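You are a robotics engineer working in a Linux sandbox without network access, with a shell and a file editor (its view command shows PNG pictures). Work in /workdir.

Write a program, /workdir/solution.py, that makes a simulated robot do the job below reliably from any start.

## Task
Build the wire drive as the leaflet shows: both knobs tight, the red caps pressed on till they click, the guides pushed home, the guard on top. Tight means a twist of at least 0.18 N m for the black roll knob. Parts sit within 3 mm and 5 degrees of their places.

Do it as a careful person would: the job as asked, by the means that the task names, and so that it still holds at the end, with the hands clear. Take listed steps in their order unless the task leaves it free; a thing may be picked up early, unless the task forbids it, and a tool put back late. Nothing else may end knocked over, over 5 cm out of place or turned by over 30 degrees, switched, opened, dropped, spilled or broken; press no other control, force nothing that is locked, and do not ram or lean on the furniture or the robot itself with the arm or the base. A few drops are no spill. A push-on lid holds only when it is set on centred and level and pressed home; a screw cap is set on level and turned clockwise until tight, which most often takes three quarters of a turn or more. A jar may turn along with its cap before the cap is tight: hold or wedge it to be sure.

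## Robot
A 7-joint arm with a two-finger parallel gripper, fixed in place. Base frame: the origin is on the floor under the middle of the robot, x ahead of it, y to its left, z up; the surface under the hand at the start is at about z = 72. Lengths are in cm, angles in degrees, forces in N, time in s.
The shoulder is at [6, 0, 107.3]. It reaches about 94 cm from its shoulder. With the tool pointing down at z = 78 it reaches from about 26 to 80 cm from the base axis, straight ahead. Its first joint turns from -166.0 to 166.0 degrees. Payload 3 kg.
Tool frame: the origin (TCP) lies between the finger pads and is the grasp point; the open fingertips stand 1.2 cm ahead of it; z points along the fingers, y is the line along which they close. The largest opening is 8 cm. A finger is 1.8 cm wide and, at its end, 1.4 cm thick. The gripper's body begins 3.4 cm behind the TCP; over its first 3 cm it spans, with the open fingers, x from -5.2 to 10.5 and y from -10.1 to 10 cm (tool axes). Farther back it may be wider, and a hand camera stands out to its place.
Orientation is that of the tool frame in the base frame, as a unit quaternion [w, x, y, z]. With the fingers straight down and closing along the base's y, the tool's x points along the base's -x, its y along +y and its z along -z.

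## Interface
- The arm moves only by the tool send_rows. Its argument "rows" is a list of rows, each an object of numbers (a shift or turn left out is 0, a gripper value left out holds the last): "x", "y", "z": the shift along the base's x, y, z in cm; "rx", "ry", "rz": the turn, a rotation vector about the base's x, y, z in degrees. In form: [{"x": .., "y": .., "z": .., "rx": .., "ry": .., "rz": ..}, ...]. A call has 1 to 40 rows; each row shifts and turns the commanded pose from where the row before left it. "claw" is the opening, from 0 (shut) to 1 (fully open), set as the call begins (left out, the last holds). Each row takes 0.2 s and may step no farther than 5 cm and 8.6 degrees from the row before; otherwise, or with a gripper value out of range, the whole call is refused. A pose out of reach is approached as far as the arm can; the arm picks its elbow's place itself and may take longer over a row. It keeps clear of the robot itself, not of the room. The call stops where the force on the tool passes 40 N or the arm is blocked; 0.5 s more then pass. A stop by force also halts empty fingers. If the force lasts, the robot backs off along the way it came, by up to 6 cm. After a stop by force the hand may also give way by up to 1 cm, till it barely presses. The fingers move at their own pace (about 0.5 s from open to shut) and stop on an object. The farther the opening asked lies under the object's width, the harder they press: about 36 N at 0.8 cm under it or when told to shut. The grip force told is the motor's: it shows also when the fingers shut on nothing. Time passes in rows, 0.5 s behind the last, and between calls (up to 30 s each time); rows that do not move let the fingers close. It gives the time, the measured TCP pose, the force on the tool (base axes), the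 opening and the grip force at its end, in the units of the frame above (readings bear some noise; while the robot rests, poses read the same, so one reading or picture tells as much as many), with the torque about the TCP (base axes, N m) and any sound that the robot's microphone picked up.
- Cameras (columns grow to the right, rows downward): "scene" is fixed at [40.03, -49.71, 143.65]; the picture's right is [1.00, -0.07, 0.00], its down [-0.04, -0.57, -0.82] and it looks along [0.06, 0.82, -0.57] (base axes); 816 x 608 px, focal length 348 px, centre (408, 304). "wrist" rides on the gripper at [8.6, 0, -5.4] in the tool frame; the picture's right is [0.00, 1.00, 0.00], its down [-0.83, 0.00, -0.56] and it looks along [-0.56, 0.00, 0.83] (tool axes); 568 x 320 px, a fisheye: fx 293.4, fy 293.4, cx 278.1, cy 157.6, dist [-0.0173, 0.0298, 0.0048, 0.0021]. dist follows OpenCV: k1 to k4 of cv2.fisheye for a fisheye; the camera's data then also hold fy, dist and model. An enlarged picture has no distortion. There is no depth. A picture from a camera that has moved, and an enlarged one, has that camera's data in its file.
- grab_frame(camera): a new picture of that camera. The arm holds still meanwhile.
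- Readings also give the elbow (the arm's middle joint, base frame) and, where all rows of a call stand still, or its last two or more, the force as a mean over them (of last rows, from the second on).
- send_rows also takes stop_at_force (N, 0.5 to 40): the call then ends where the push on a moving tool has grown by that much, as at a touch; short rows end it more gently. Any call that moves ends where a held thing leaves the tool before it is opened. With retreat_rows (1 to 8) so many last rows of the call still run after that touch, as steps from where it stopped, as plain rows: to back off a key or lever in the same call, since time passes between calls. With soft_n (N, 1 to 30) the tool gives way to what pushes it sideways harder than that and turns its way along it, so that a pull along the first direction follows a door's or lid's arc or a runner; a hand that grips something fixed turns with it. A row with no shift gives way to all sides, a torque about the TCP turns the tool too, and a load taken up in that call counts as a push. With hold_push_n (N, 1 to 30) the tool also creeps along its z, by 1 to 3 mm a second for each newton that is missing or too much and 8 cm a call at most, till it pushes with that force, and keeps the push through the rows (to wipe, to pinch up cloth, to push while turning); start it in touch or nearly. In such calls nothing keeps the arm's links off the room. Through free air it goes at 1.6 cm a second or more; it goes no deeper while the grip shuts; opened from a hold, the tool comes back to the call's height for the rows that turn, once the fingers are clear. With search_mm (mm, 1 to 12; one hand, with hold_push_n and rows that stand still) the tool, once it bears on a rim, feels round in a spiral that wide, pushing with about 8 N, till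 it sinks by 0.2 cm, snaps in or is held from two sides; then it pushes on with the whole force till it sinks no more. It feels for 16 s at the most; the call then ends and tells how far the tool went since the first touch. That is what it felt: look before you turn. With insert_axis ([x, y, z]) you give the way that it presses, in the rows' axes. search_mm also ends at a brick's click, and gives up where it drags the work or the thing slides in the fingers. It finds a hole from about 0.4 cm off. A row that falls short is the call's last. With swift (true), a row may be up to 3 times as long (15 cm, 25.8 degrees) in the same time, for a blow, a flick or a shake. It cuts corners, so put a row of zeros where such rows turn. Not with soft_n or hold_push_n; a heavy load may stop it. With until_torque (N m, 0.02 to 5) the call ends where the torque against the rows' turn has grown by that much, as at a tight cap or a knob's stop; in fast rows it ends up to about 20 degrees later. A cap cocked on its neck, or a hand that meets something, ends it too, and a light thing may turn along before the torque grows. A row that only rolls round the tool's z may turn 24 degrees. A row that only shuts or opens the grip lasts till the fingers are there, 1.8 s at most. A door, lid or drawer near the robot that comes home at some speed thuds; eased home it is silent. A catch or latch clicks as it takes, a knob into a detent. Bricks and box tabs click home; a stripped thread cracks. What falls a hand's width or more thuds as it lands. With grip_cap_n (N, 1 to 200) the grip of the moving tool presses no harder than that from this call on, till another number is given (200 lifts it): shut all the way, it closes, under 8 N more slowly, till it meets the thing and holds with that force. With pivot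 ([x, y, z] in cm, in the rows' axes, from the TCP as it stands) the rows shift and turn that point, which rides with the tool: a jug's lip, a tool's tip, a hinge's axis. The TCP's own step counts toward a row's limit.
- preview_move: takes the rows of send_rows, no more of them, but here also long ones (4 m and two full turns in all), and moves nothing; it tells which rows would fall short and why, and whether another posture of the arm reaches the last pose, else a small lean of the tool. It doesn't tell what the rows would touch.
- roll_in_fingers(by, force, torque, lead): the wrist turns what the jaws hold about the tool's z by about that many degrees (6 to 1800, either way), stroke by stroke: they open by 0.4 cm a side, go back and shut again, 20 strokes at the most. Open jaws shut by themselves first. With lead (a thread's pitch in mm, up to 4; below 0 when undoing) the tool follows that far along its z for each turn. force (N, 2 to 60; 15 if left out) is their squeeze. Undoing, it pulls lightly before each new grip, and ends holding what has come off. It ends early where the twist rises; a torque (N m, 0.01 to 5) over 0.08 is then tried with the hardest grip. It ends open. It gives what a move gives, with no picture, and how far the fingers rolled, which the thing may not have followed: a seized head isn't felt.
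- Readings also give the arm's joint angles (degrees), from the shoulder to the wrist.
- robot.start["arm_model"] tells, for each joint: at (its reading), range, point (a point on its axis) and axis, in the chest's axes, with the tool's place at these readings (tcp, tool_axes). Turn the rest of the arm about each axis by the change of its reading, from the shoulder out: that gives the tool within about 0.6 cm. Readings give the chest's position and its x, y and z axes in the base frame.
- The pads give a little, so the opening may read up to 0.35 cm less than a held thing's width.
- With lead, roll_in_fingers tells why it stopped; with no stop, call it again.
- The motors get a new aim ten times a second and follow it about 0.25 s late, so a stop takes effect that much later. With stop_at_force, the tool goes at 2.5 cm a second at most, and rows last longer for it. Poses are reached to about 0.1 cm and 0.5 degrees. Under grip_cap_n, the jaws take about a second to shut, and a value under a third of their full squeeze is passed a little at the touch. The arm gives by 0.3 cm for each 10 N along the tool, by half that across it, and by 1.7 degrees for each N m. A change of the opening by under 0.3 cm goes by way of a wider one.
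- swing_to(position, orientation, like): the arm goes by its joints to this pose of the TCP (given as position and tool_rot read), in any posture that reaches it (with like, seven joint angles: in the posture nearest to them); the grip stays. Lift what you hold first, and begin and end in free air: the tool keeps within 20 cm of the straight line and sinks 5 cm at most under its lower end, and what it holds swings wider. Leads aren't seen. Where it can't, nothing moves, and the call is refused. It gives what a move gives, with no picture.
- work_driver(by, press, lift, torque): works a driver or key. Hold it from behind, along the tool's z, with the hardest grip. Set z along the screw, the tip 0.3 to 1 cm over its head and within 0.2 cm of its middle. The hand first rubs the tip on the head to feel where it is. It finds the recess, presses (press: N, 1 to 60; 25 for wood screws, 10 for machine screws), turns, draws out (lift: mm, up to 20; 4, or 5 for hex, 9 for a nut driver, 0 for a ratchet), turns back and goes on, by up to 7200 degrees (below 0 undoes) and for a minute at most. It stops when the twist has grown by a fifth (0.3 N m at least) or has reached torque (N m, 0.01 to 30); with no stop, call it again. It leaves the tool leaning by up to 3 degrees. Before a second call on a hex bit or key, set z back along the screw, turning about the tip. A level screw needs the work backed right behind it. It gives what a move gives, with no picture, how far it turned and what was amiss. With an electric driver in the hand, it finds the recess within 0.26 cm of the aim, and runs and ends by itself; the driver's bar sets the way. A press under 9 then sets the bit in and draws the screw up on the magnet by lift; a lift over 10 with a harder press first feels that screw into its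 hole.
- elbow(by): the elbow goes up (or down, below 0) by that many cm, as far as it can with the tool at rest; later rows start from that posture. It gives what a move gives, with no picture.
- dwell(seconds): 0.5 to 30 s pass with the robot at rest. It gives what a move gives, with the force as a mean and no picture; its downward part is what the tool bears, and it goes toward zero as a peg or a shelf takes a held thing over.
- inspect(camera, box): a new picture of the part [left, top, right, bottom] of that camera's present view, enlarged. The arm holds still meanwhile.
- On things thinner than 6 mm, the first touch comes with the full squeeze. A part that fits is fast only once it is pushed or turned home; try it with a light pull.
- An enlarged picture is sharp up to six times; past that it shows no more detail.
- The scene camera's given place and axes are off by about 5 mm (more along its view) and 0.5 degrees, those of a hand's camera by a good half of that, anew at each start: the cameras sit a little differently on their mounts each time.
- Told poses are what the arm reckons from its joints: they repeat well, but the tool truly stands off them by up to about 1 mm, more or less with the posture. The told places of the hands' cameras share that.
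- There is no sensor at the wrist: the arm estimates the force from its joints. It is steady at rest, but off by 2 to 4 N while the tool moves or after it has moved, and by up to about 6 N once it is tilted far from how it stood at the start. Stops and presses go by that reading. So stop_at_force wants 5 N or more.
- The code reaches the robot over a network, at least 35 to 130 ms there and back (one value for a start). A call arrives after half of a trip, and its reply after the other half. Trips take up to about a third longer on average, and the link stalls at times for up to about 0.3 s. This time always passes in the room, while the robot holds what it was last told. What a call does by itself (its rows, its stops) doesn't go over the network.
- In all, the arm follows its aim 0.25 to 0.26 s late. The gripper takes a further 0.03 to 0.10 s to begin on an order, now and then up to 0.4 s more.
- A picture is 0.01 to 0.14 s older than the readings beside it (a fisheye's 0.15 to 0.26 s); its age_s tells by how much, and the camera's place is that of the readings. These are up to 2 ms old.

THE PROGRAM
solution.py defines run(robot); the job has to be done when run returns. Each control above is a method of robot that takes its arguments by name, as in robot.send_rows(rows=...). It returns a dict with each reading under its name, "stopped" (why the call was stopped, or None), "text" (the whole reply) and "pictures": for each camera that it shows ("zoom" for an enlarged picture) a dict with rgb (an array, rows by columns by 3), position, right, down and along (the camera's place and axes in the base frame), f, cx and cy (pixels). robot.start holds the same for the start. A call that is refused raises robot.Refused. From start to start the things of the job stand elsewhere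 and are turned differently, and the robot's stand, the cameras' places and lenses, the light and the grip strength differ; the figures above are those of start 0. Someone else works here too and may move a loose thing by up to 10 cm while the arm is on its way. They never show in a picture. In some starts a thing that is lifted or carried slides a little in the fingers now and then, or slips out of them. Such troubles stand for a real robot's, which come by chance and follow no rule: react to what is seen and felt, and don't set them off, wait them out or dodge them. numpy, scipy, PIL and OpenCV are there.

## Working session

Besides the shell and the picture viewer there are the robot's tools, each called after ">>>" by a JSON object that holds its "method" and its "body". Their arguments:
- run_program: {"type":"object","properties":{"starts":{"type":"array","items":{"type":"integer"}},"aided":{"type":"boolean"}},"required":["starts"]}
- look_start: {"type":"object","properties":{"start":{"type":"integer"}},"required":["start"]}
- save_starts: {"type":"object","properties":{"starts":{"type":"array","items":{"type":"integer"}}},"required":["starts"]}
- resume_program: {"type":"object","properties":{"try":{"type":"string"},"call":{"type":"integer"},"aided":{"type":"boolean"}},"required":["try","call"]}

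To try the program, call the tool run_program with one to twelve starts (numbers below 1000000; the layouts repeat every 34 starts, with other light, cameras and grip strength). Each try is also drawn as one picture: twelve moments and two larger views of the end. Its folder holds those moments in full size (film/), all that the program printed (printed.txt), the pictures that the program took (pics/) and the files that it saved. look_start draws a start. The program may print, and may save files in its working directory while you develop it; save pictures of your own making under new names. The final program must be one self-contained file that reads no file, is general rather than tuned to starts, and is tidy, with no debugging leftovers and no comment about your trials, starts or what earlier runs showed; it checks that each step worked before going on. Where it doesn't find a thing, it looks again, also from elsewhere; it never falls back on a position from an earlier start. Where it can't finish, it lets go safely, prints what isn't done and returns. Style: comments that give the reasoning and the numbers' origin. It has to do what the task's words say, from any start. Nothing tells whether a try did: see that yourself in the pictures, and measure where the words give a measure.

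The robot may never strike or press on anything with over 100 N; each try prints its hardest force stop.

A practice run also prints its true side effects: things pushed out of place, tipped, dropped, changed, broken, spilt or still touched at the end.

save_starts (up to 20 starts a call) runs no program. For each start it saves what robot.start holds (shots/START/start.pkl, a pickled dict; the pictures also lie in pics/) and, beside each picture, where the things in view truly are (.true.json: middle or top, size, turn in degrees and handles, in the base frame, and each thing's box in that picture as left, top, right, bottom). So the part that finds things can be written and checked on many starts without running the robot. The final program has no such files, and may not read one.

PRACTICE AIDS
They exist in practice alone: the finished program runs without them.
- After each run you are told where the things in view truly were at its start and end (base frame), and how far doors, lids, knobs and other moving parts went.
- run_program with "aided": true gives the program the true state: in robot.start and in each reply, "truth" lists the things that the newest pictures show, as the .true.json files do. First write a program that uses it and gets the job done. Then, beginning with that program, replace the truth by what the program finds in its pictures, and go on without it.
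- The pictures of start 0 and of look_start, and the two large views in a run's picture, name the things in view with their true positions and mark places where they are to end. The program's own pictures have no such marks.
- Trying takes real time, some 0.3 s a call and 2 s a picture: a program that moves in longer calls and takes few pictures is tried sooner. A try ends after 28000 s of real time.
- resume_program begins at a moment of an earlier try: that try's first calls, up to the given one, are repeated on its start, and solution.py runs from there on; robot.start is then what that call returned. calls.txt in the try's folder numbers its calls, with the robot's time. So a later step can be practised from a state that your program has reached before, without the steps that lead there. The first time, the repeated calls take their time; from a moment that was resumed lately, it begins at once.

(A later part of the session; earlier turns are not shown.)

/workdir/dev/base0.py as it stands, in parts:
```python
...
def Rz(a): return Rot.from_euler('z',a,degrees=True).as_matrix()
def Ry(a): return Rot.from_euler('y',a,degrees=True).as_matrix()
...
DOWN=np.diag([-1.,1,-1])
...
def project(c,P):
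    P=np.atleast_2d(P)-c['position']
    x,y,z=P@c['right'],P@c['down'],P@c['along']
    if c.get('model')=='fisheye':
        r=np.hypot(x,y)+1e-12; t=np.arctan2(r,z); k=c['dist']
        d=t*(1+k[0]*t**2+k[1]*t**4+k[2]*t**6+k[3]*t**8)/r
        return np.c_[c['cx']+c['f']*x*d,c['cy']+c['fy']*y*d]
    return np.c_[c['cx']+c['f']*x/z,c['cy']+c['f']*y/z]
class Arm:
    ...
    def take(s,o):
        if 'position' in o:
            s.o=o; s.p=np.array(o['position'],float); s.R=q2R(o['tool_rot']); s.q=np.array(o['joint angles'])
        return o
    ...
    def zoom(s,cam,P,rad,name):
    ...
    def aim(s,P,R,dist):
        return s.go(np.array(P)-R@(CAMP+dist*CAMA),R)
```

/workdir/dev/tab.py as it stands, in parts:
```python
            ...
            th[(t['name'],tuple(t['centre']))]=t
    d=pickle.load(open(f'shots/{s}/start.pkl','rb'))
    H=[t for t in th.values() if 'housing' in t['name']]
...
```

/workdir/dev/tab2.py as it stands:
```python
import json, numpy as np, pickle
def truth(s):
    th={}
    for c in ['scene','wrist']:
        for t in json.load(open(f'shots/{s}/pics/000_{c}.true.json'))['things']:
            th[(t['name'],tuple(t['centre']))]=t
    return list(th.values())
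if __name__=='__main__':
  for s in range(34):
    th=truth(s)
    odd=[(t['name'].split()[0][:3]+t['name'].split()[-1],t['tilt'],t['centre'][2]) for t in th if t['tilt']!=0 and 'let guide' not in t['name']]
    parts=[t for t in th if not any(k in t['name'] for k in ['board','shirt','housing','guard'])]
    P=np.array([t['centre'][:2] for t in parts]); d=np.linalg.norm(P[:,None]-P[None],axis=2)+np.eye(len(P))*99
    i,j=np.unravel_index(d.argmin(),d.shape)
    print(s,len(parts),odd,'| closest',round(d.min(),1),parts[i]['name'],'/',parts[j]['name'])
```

```bash
cd /workdir; ls runs; cat runs/*_start2/printed.txt | cut -c1-400
```

```text
002_start1
004_start6
005_start2
<class 'list'> [{'name': 'wire drive housing', 'centre': [53.6, 22.1, 78.1], 'size': [17.0, 17.8, 12.2], 'yaw': -46.0, 'tilt': 0, 'foot_top_z': [72.0, 84.2]}, {'name': 'brass thrust washer', 'centre': [21.4, 34.3, 74.2], 'size': [2.8, 2.8, 0.4], 'yaw': -48.0, 'tilt': 0, 'foot_top_z': [74.0, 74.4]}]
go [51.07 27.55 96.1 ] err [ 0.04 -0.03 -0.01] [-0.06 -0.1  -0.25] None [ 39.8   5.1  -8.4 129.9   0.9  45.   96. ] []
t: 2.3
position: [51.11, 27.52, 96.09]
tool_rot: [0.001, 0.54, 0.842, 0.0]
wrist_force: [-0.6, -0.2, 1.0]
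moment: [-0.06, 0.07, -0.03]
opening: 8.01
finger_force: 0.1
joint angles: [39.8, 5.1, -8.4, 129.9, 0.9, 45.0, 96.0]
elbow: [15.18, 6.11, 138.01]
joints allow a turn about the tool's z of: [20.0, -300.0]
chest position: [-0.01, -0.0, 107.3]
chest axes: [[1.0, -0.0001, 0.0001], [0.0001, 1.0, 0.0], [-0.0001, 0.0, 1.0]] dict_keys(['stopped', 'text', 't', 'position', 'tool_rot', 'wrist_force', 'moment', 'opening', 'finger_force', 'joint angles', 'elbow', "joints allow a turn about the tool's z of", 'chest position', 'chest axes', 'truth', 'pictures'])
h0 [ 76.  44. 477. 270.] (568, 568, 3) 327.3 287.1 284.2 1.12 times; it has an f, cx and cy of its own
hand0 [239. 234. 390. 346.] (608, 816, 3) 2078.1 911.0 378.5 5.40 times; it has an f, cx and cy of its own
t 3.9341251850128174 2.3
go [48.15 19.57 96.1 ] err [-0.06  0.07 -0.06] [ 0.02 -0.11  0.17] None [ 34.9  -4.9  -9.9 142.3  -1.3  42.4   0.9] []
h1 [ 75.  45. 476. 271.] (568, 568, 3) 327.1 288.9 282.8 1.11 times; it has an f, cx and cy of its own
hand1 [226. 249. 390. 372.] (608, 816, 3) 1912.5 903.0 271.4 4.97 times; it has an f, cx and cy of its own
t 7.767852067947388 5.2
go [56.13 16.65 96.1 ] err [-0.04  0.03  0.05] [-0.32 -0.07  0.26] None [ 30.2   5.1 -11.8 129.8   1.   45.2 -97.4] []
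h2 [ 76.  46. 476. 271.] (568, 568, 3) 328.7 288.4 282.6 1.12 times; it has an f, cx and cy of its own
hand2 [267. 247. 433. 371.] (608, 816, 3) 1880.5 691.4 280.5 4.89 times; it has an f, cx and cy of its own
t 11.377949953079224 8.1
go [59.05 24.63 96.1 ] err [ 0.03 -0.06  0.05] [ 0.11  0.02 -0.08] None [  29.5   13.6   -4.9  117.8    1.6   48.7 -181. ] []
h3 [ 76.  45. 476. 270.] (568, 568, 3) 328.9 287.2 283.4 1.12 times; it has an f, cx and cy of its own
hand3 [276. 232. 430. 346.] (608, 816, 3) 2049.9 701.5 384.7 5.33 times; it has an f, cx and cy of its own
t 15.747509002685547 11.1
go [19.17 29.33 89.48] err [-0.06 -0.07  0.07] [ 0.19  0.12 -0.32] None [ 47.6 -20.1  22.4 169.8  15.7  29.7 -10.4] []
p00 [224. 129. 328. 187.] (568, 568, 3) 1583.2 295.5 281.3 5.40 times; it has an f, cx and cy of its own
t 18.888549089431763 15.2
go [34.45 14.61 87.87] err [-0.02  0.05  0.01] [0.   0.   0.11] None [ 18.9 -15.5  10.4 170.5   6.5  24.9  -4.3] []
p01 [224. 129. 328. 187.] (568, 568, 3) 1577.3 296.5 282.0 5.38 times; it has an f, cx and cy of its own
t 21.281057357788086 16.8
go [38.41  4.8  87.87] err [ 0.07 -0.    0.04] [0.23 0.02 0.29] None [  5.7 -14.    3.2 169.1   2.4  24.8  -2.1] []
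p02 [224. 128. 328. 186.] (568, 568, 3) 1577.3 297.2 287.0 5.38 times; it has an f, cx and cy of its own
t 23.060277223587036 18.0
go [23.74 23.73 89.48] err [-0.1   0.04 -0.02] [-0.41 -0.72 -0.35] None [ 11.9 -34.1  55.  171.7  45.4  39.  -29.5] []
p03 [226. 129. 330. 188.] (568, 568, 3) 1575.4 282.0 280.6 5.37 times; it has an f, cx and cy of its own
t 25.385486364364624 20.4
go [55.72 32.05 87.87] err [ 0.12 -0.06 -0.06] [0.16 0.28 0.08] None [-11.   32.   45.3 116.6 -32.1  44.4  20.8] []
p04 [225. 129. 329. 188.] (568, 568, 3) 1571.5 290.5 279.9 5.36 times; it has an f, cx and cy of its own
t 28.222288370132446 22.9
go [48.79 -5.24 87.87] err [-0.03 -0.02  0.1 ] [0.13 0.22 0.33] None [-49.    1.8  41.6 150.5  -2.3  28.3   1.2] []
p05 [224. 129. 328. 188.] (568, 568, 3) 1585.2 294.4 279.2 5.40 times; it has an f, cx and cy of its own
t 30.678502798080444 25.5
go [33.56 42.91 89.18] err [ 0.01 -0.02 -0.05] [ 0.01 -0.26 -0.17] None [ -3.6  20.9  59.5 134.2 -29.8  38.7  21.2] []
p06 [226. 129. 330. 187.] (568, 568, 3) 1573.4 285.9 281.0 5.36 times; it has an f, cx and cy of its own
t 34.11246299743652 29.3
go [56.76  3.34 89.18] err [-0.   -0.   -0.02] [ 0.24 -0.22  0.13] None [-43.9  14.8  46.6 135.4 -18.3  35.5  12.8] []
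p07 [224. 128. 328. 187.] (568, 568, 3) 1575.4 296.8 284.9 5.37 times; it has an f, cx and cy of its own
t 36.95690846443176 33.0
go [39.83 52.03 89.18] err [-0.08  0.08 -0.05] [-0.52  0.24  0.  ] None [ 11.2  38.3  50.6 108.9 -37.7  51.8  23.8] []
p08 [223. 131. 328. 189.] (568, 568, 3) 1577.3 297.9 270.8 5.38 times; it has an f, cx and cy of its own
t 40.042173862457275 36.0
go [64.63 10.35 90.48] err [ 0.08 -0.1  -0.02] [ 0.26 -0.32 -0.26] None [-30.1  27.1  41.8 116.4 -25.1  45.1  16.7] []
p09 [ 90.  51. 466. 262.] (568, 568, 3) 360.0 284.9 285.7 1.23 times; it has an f, cx and cy of its own
t 42.74804186820984 38.9
go [38.78 33.32 89.87] err [ 0.03 -0.05  0.06] [-0.19  0.17 -0.18] None [-24.5  10.   68.3 143.  -16.5  34.5  11.9] []
p10 [226. 129. 329. 188.] (568, 568, 3) 1581.3 287.3 278.1 5.39 times; it has an f, cx and cy of its own
t 45.389795541763306 41.9
go [ 52.78 -10.42  87.98] err [ 0.01 -0.07 -0.03] [-0.03 -0.23  0.04] None [-58.6  11.1  44.4 141.4 -15.   31.3  10.6] []
p11 [225. 128. 329. 187.] (568, 568, 3) 1573.4 288.0 285.6 5.36 times; it has an f, cx and cy of its own
t 47.929664850234985 44.9
go [27.7  17.93 88.57] err [0.   0.   0.02] [-0.11 -0.04  0.2 ] None [ -1.8 -35.9  57.1 173.7  50.5  39.6 -33.3] []
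p12 [225. 129. 329. 187.] (568, 568, 3) 1579.3 291.9 281.3 5.38 times; it has an f, cx and cy of its own
t 50.38686680793762 47.4
go [43.23  6.64 87.98] err [-0.12  0.11 -0.02] [-0.11 -0.01 -0.02] None [-49.  -12.6  64.5 159.5  24.5  28.1 -17. ] []
p13 [223. 130. 327. 189.] (568, 568, 3) 1579.3 298.2 274.6 5.38 times; it has an f, cx and cy of its own
t 52.61122703552246 49.8
```

```bash
cd /workdir; cat > dev/grid.py <<'E'
import sys,cv2,numpy as np
out,nc,sz=sys.argv[1],int(sys.argv[2]),int(sys.argv[3])
ims=[]
for n in sys.argv[4:]:
    im=cv2.imread(n); f=sz/im.shape[1]
    im=cv2.resize(im,None,fx=f,fy=f,interpolation=cv2.INTER_AREA if f<1 else cv2.INTER_CUBIC)
    cv2.putText(im,n.split('/')[-1][:-4],(4,16),0,.5,(0,0,255),1); ims.append(im)
h=max(i.shape[0] for i in ims); w=max(i.shape[1] for i in ims)
ims=[cv2.copyMakeBorder(i,0,h-i.shape[0],0,w-i.shape[1],0) for i in ims]
while len(ims)%nc: ims.append(np.zeros_like(ims[0]))
cv2.imwrite(out,np.vstack([np.hstack(ims[i:i+nc]) for i in range(0,len(ims),nc)]))
E
R=runs/005_start2; python3 dev/grid.py v/a.png 2 816 $R/hand?.png; python3 dev/grid.py v/b.png 4 420 $R/p??.png $R/h0.png $R/h1.png
```

```text
(no output)
```

View /workdir/v/a.png

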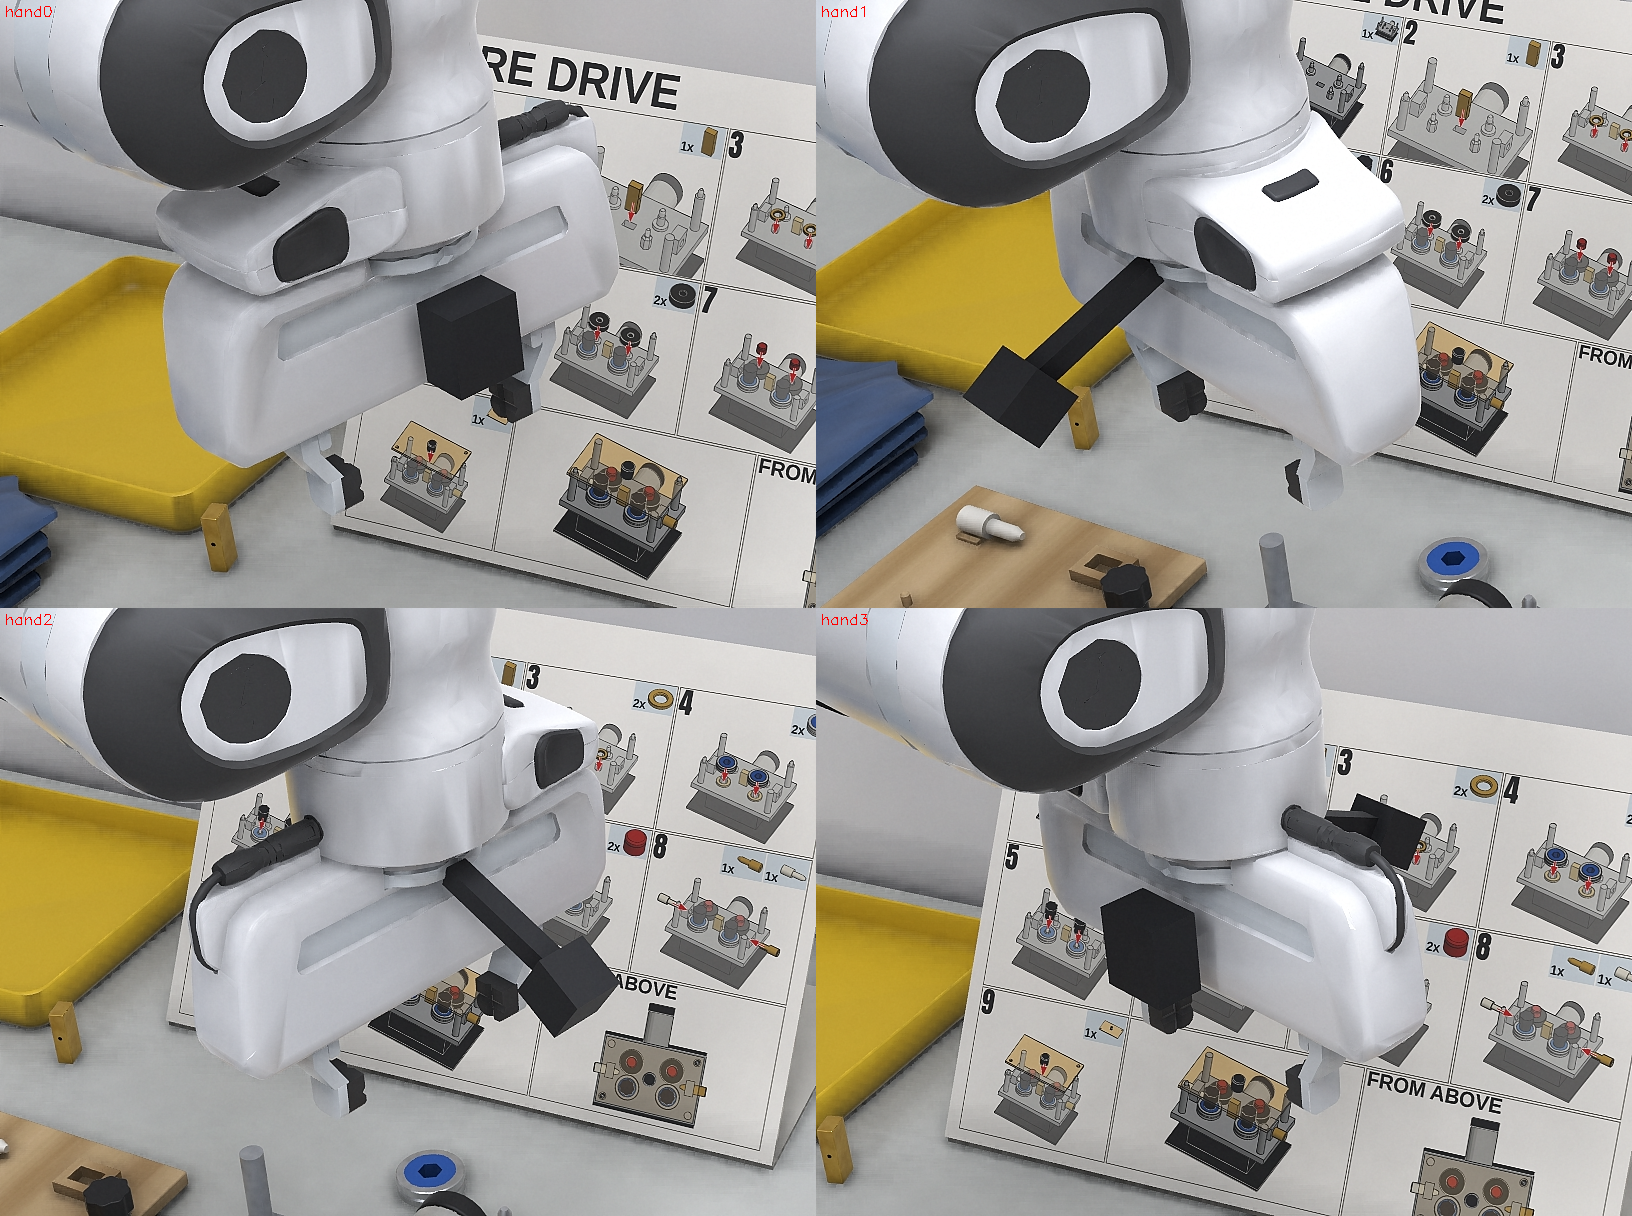

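View /workdir/v/b.png

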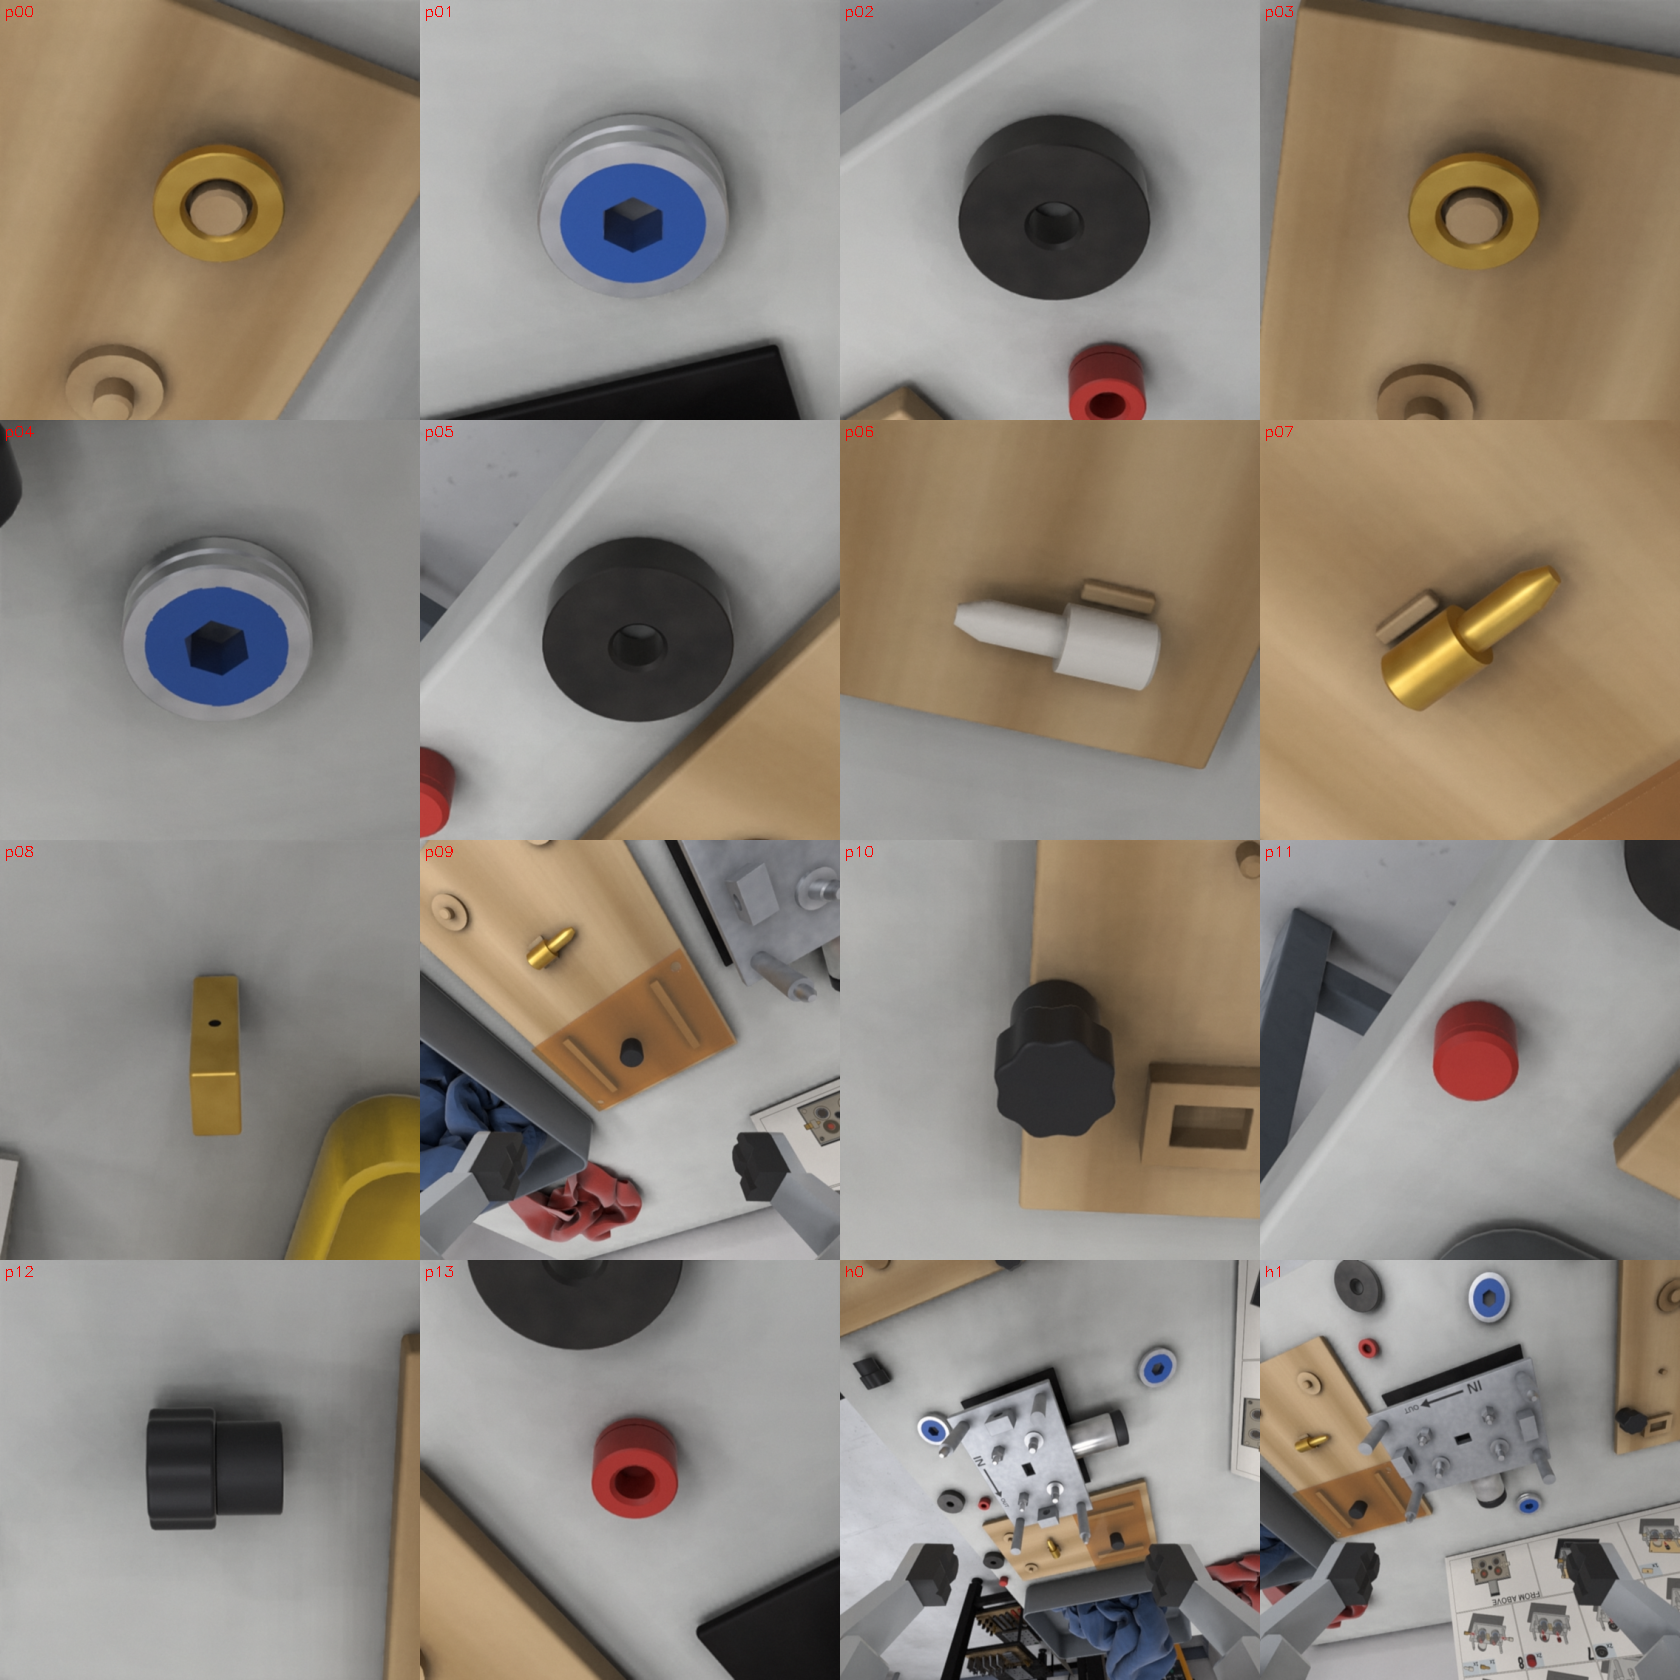

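```bash
cd /workdir; sed -i 's/w=h\*W\/H/w=h*(1 if cam=="wrist" else W\/H)/; s/^        print(name,np.round(box).*$//' dev/base0.py
cat > dev/e2.py <<'E'
def run(robot):
    a=Arm(robot); T=robot.start['truth']
    H=[t for t in T if 'housing' in t['name']][0]
    Rh=Rz(H['yaw']); c=np.array(H['centre'])+Rh@[0,-3.4,0]; c[2]=80
    az=np.degrees(np.arctan2(c[1],c[0]-6))
    a.zoom('scene',c,9,'sc')
    for j,(x,y) in enumerate([(-5,0),(0,0),(5,0)]): a.zoom('scene',c+Rh@[x,y,0],4.5,f'sc{j}')
    # pads
    for cl in (1,.5,.25,0):
        o=a.take(robot.send_rows(rows=[{}]*4,claw=cl)); print(cl,o['opening'],o['finger_force'])
        for sg in ((-1,1) if cl>.3 else (0,)):
            P=a.p+a.R@[0,sg*(o['opening']/2+.5),0]
            a.zoom('wrist',P,1.9 if sg else 2.6,f'pad{int(cl*100)}_{sg+1}')
    a.take(robot.send_rows(rows=[{}],claw=1))
    for i,dy in enumerate([-90,-45,0,45,90,135,180]):
        R=Rz(az+dy)@DOWN
        o=a.aim(c,R,22)
        a.zoom('wrist',c,9.5,f'h{i}')
        if i%2==0:
            for j,(x,y) in enumerate([(-6,0),(-3,0),(3,0),(6,0)]): a.zoom('wrist',c+Rh@[x,y,0],3.6 if abs(x)<4 else 5.5,f'h{i}_{j}')
    for i,dy in enumerate([0,180]):
        R=Rz(az+dy)@Ry(34)@DOWN
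        print(R@CAMA)
        o=a.aim(c,R,30)
        a.zoom('wrist',c,9.5,f't{i}')
        for j,(x,y) in enumerate([(-4,0),(4,0)]): a.zoom('wrist',c+Rh@[x,y,0],5.2,f't{i}_{j}')
E
cat dev/base0.py dev/e2.py > solution.py
```

```text
(no output)
```

>>> {"method": "run_program", "body": {"starts": [2], "aided": true}}

```text
start 2: the program ran to its end; ended at 33 s after 53 calls; force stops 0; side effects: none; picture: runs/006_start2/film.png
truly, at the start (base frame, cm): wire drive housing middle [53.6, 22.1, 78.1], turned -46.0 degrees; brass thrust washer middle [21.4, 34.3, 74.2], turned -48.0 degrees; blue drive roll middle [39.3, 17.1, 72.6], turned 117.0 degrees; black pressure roll middle [43.8, 5.6, 72.6], turned 100.0 degrees; brass thrust washer middle [27.0, 28.1, 74.2], turned -48.0 degrees; blue drive roll middle [60.3, 35.0, 72.6], turned -47.0 degrees; black pressure roll middle [54.2, -5.9, 72.6], turned -80.0 degrees; white inlet guide middle [36.5, 47.5, 73.9], turned 42.0 degrees; brass outlet guide middle [62.2, 3.7, 73.9], turned -135.0 degrees; brass guide block middle [42.8, 56.6, 73.9], turned 59.0 degrees; amber guard middle [70.0, 11.3, 75.2], turned -45.0 degrees; black roll knob middle [42.6, 37.2, 74.6], turned -19.0 degrees; red axle cap middle [58.1, -11.6, 72.7], turned -140.0 degrees; black roll knob middle [31.9, 21.4, 73.3], turned -139.0 degrees; red axle cap middle [48.6, 7.6, 72.7], turned 37.0 degrees; roll board middle [31.6, 37.9, 73.3], turned -48.0 degrees
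truly, at the end (base frame, cm): wire drive housing middle [53.6, 22.1, 78.1], turned -46.0 degrees; brass thrust washer middle [21.4, 34.3, 74.2], turned -48.0 degrees; blue drive roll middle [39.3, 17.1, 72.6], turned 117.0 degrees; black pressure roll middle [43.8, 5.6, 72.6], turned 100.0 degrees; brass thrust washer middle [27.0, 28.1, 74.2], turned -48.0 degrees; blue drive roll middle [60.3, 35.0, 72.6], turned -47.0 degrees; black pressure roll middle [54.2, -5.9, 72.6], turned -80.0 degrees; white inlet guide middle [36.5, 47.5, 73.9], turned 42.0 degrees; brass outlet guide middle [62.2, 3.7, 73.9], turned -135.0 degrees; brass guide block middle [42.8, 56.6, 73.9], turned 59.0 degrees; amber guard middle [70.0, 11.3, 75.2], turned -45.0 degrees; black roll knob middle [42.6, 37.2, 74.6], turned -19.0 degrees; red axle cap middle [58.1, -11.6, 72.7], turned -140.0 degrees; black roll knob middle [31.9, 21.4, 73.3], turned -139.0 degrees; red axle cap middle [48.6, 7.6, 72.7], turned 37.0 degrees; guard board middle [65.1, 6.4, 73.1], turned -45.0 degrees
1 8.01 0.0
0.5 4.0 0.0
0.25 1.99 0.1
0 0.0 29.0
go [49.65 23.19 92.79] err [-0.04 -0.09 -0.02] [-0.07  0.32 -0.36] None [ 37.6   3.6  -9.7 137.7   1.1  39.   93.9] []
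go [47.65 21.11 92.79] err [-0.02  0.05 -0.  ] [ 0.34 -0.06  0.66] None [ 35.6  -0.5  -8.7 143.1   0.3  37.2  47.4] []
go [47.71 18.23 92.79] err [-0.02 -0.04  0.01] [ 0.36 -0.04 -0.07] None [ 33.8  -2.4 -10.3 145.4  -0.3  36.7   0.2] []
go [49.78 16.23 92.79] err [ 0.08 -0.03 -0.03] [-0.03 -0.16 -0.12] None [ 32.2  -0.4 -11.8 143.   -0.4  37.2 -47.9] []
go [52.66 16.29 92.79] err [-0.06  0.01  0.05] [ 0.   0.  -0.2] None [ 30.2   3.4 -10.8 137.9   1.   38.7 -94.9] []
go [54.66 18.37 92.79] err [ 0.   -0.01 -0.02] [-0.11  0.02  0.07] None [  27.6    7.4   -6.9  132.6    1.3   40.1 -138.9] []
go [54.6  21.25 92.79] err [-0.05  0.   -0.04] [0.18 0.27 0.18] None [  30.8    8.9   -7.2  130.5    2.1   40.9 -181.7] []
[ 0.00317637  0.00138848 -0.99988048]
go [ 54.82  21.34 100.71] err [ 0.09 -0.05  0.13] [ 0.09  0.11 -0.35] None [ 39.5  23.7 -18.8  94.7   5.6  97.   -4.5] []
[-0.00317637 -0.00138848 -0.99988048]
go [ 47.48  18.13 100.71] err [-0.18  0.03 -0.09] [ 0.03 -0.23  0.52] None [  51.1  -20.4  -38.3  159.3  -57.7    5.9 -137.4] []
```

```bash
cd /workdir; R=$(ls -d runs/* | tail -1); echo $R; python3 dev/grid.py v/a.png 3 568 $R/pad*.png; python3 dev/grid.py v/b.png 3 568 $R/t*.png  $R/sc?.png
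```

```text
runs/006_start2
```

View /workdir/v/a.png

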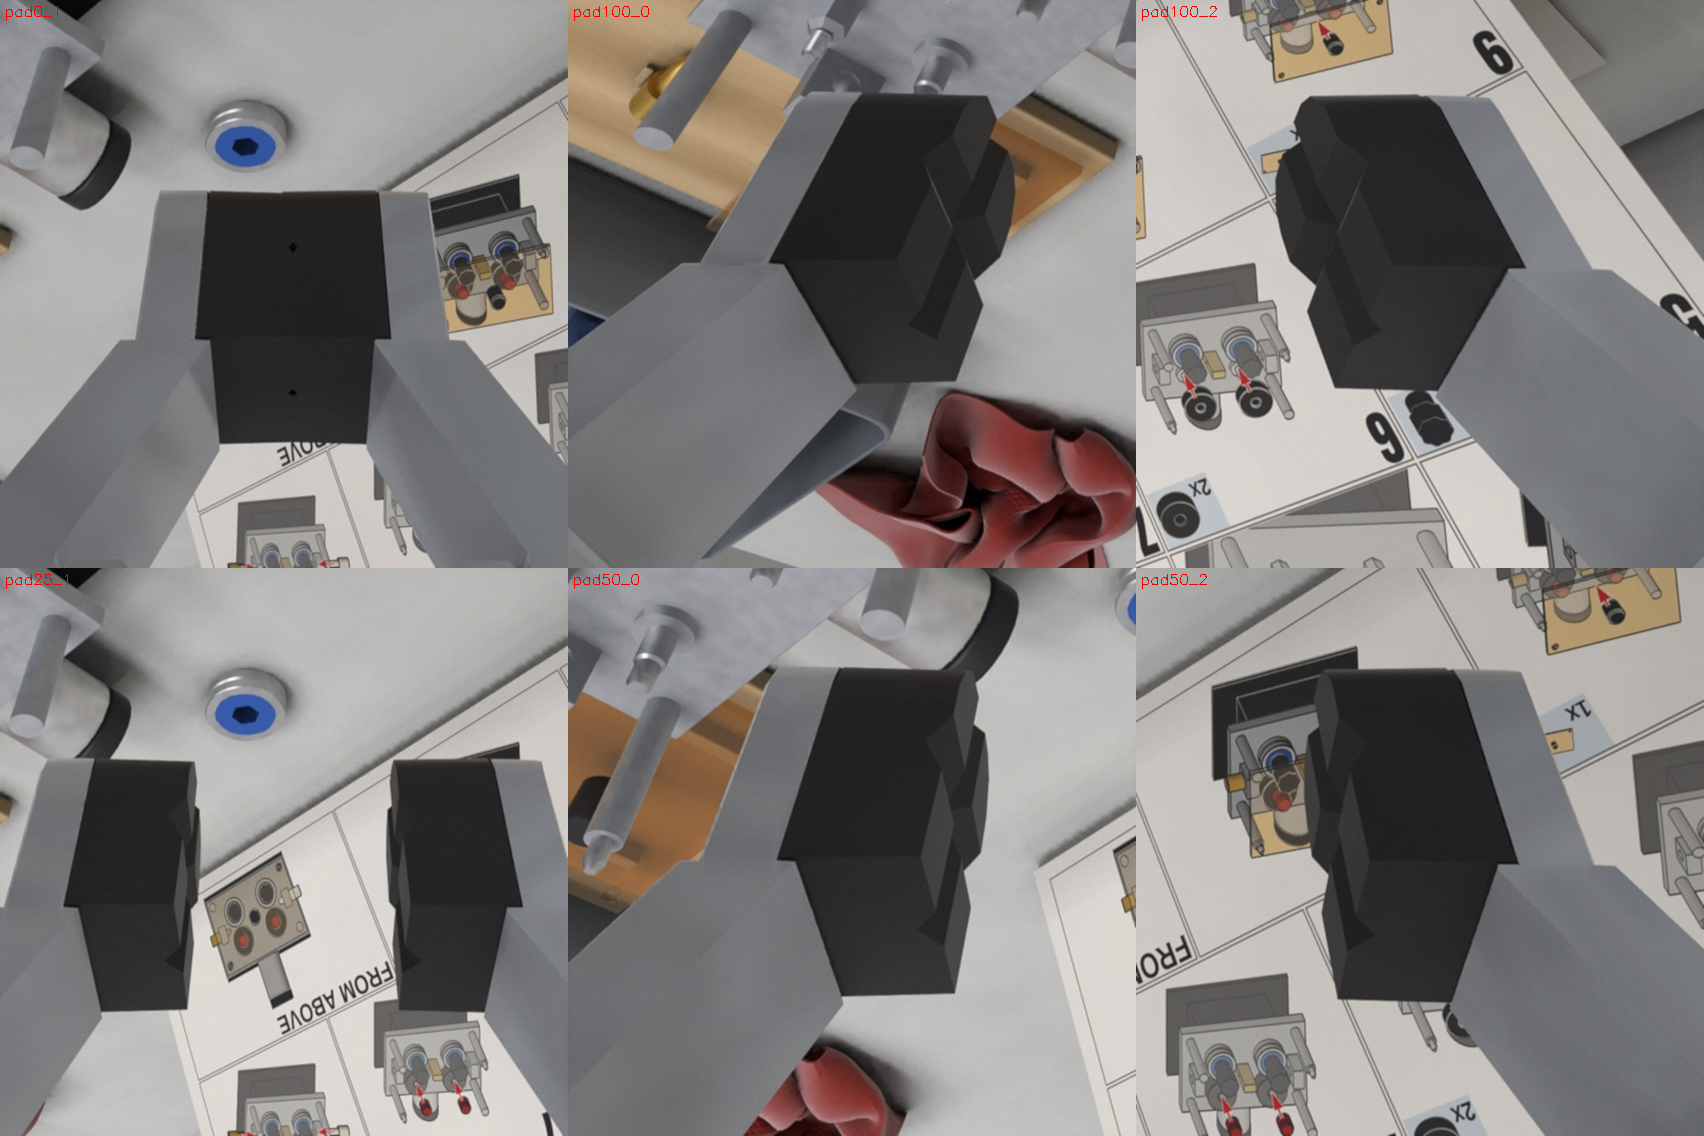

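View /workdir/v/b.png

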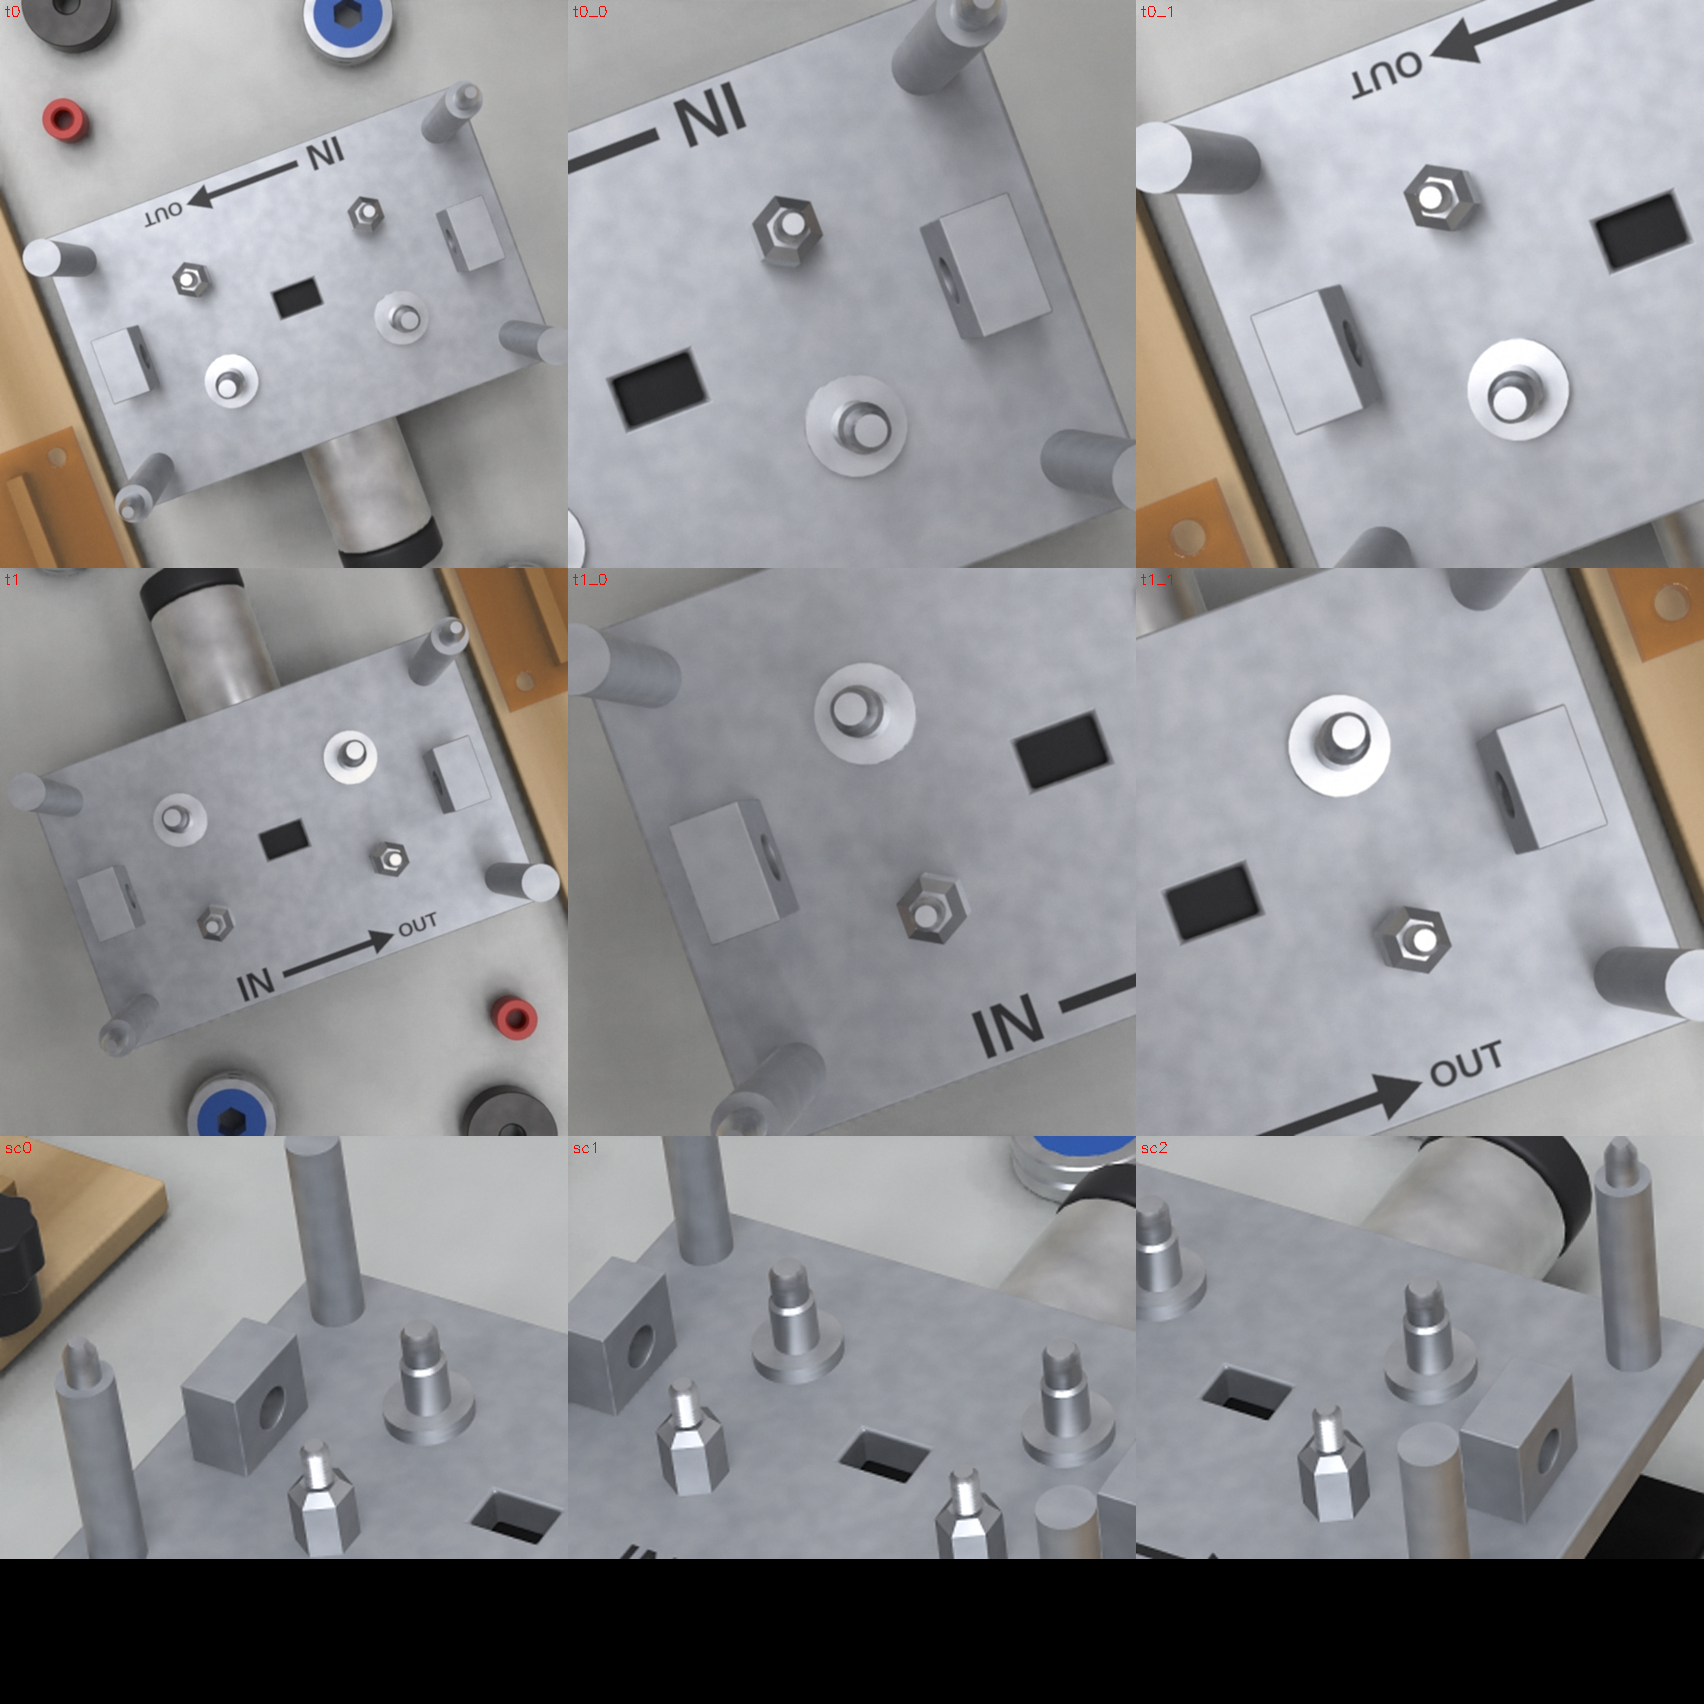

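```bash
cd /workdir; cat > dev/ortho0.py <<'E'
import sys; sys.path.insert(0,'dev')
from base0 import *
from tab2 import truth
ims=[]
for s in range(34):
    d=pickle.load(open(f'shots/{s}/start.pkl','rb')); c=d['pictures']['scene']
    T=truth(s); G=[t for t in T if 'guard' in t['name'] and 'board' not in t['name']][0]
    ty=round(G['yaw']/45)*45; R=Rz(ty); o=np.array(G['centre']); o[2]=72
    xs=np.arange(-70,30,.25); ys=np.arange(35,-35,-.25)
    X,Y=np.meshgrid(xs,ys); P=o+np.c_[X.ravel(),Y.ravel(),0*X.ravel()]@R.T
    u=project(c,P).astype(np.float32).reshape(*X.shape,2)
    im=cv2.remap(c['rgb'],u[...,0],u[...,1],cv2.INTER_LINEAR)
    cv2.putText(im,str(s),(5,20),0,.7,(255,0,0),2); ims.append(im)
ims+= [ims[0]*0]*2
cv2.imwrite('v/a.png',np.vstack([np.hstack(ims[i:i+5]) for i in range(0,35,5)])[...,::-1])
E
python3 dev/ortho0.py
```

```text
(no output)
```

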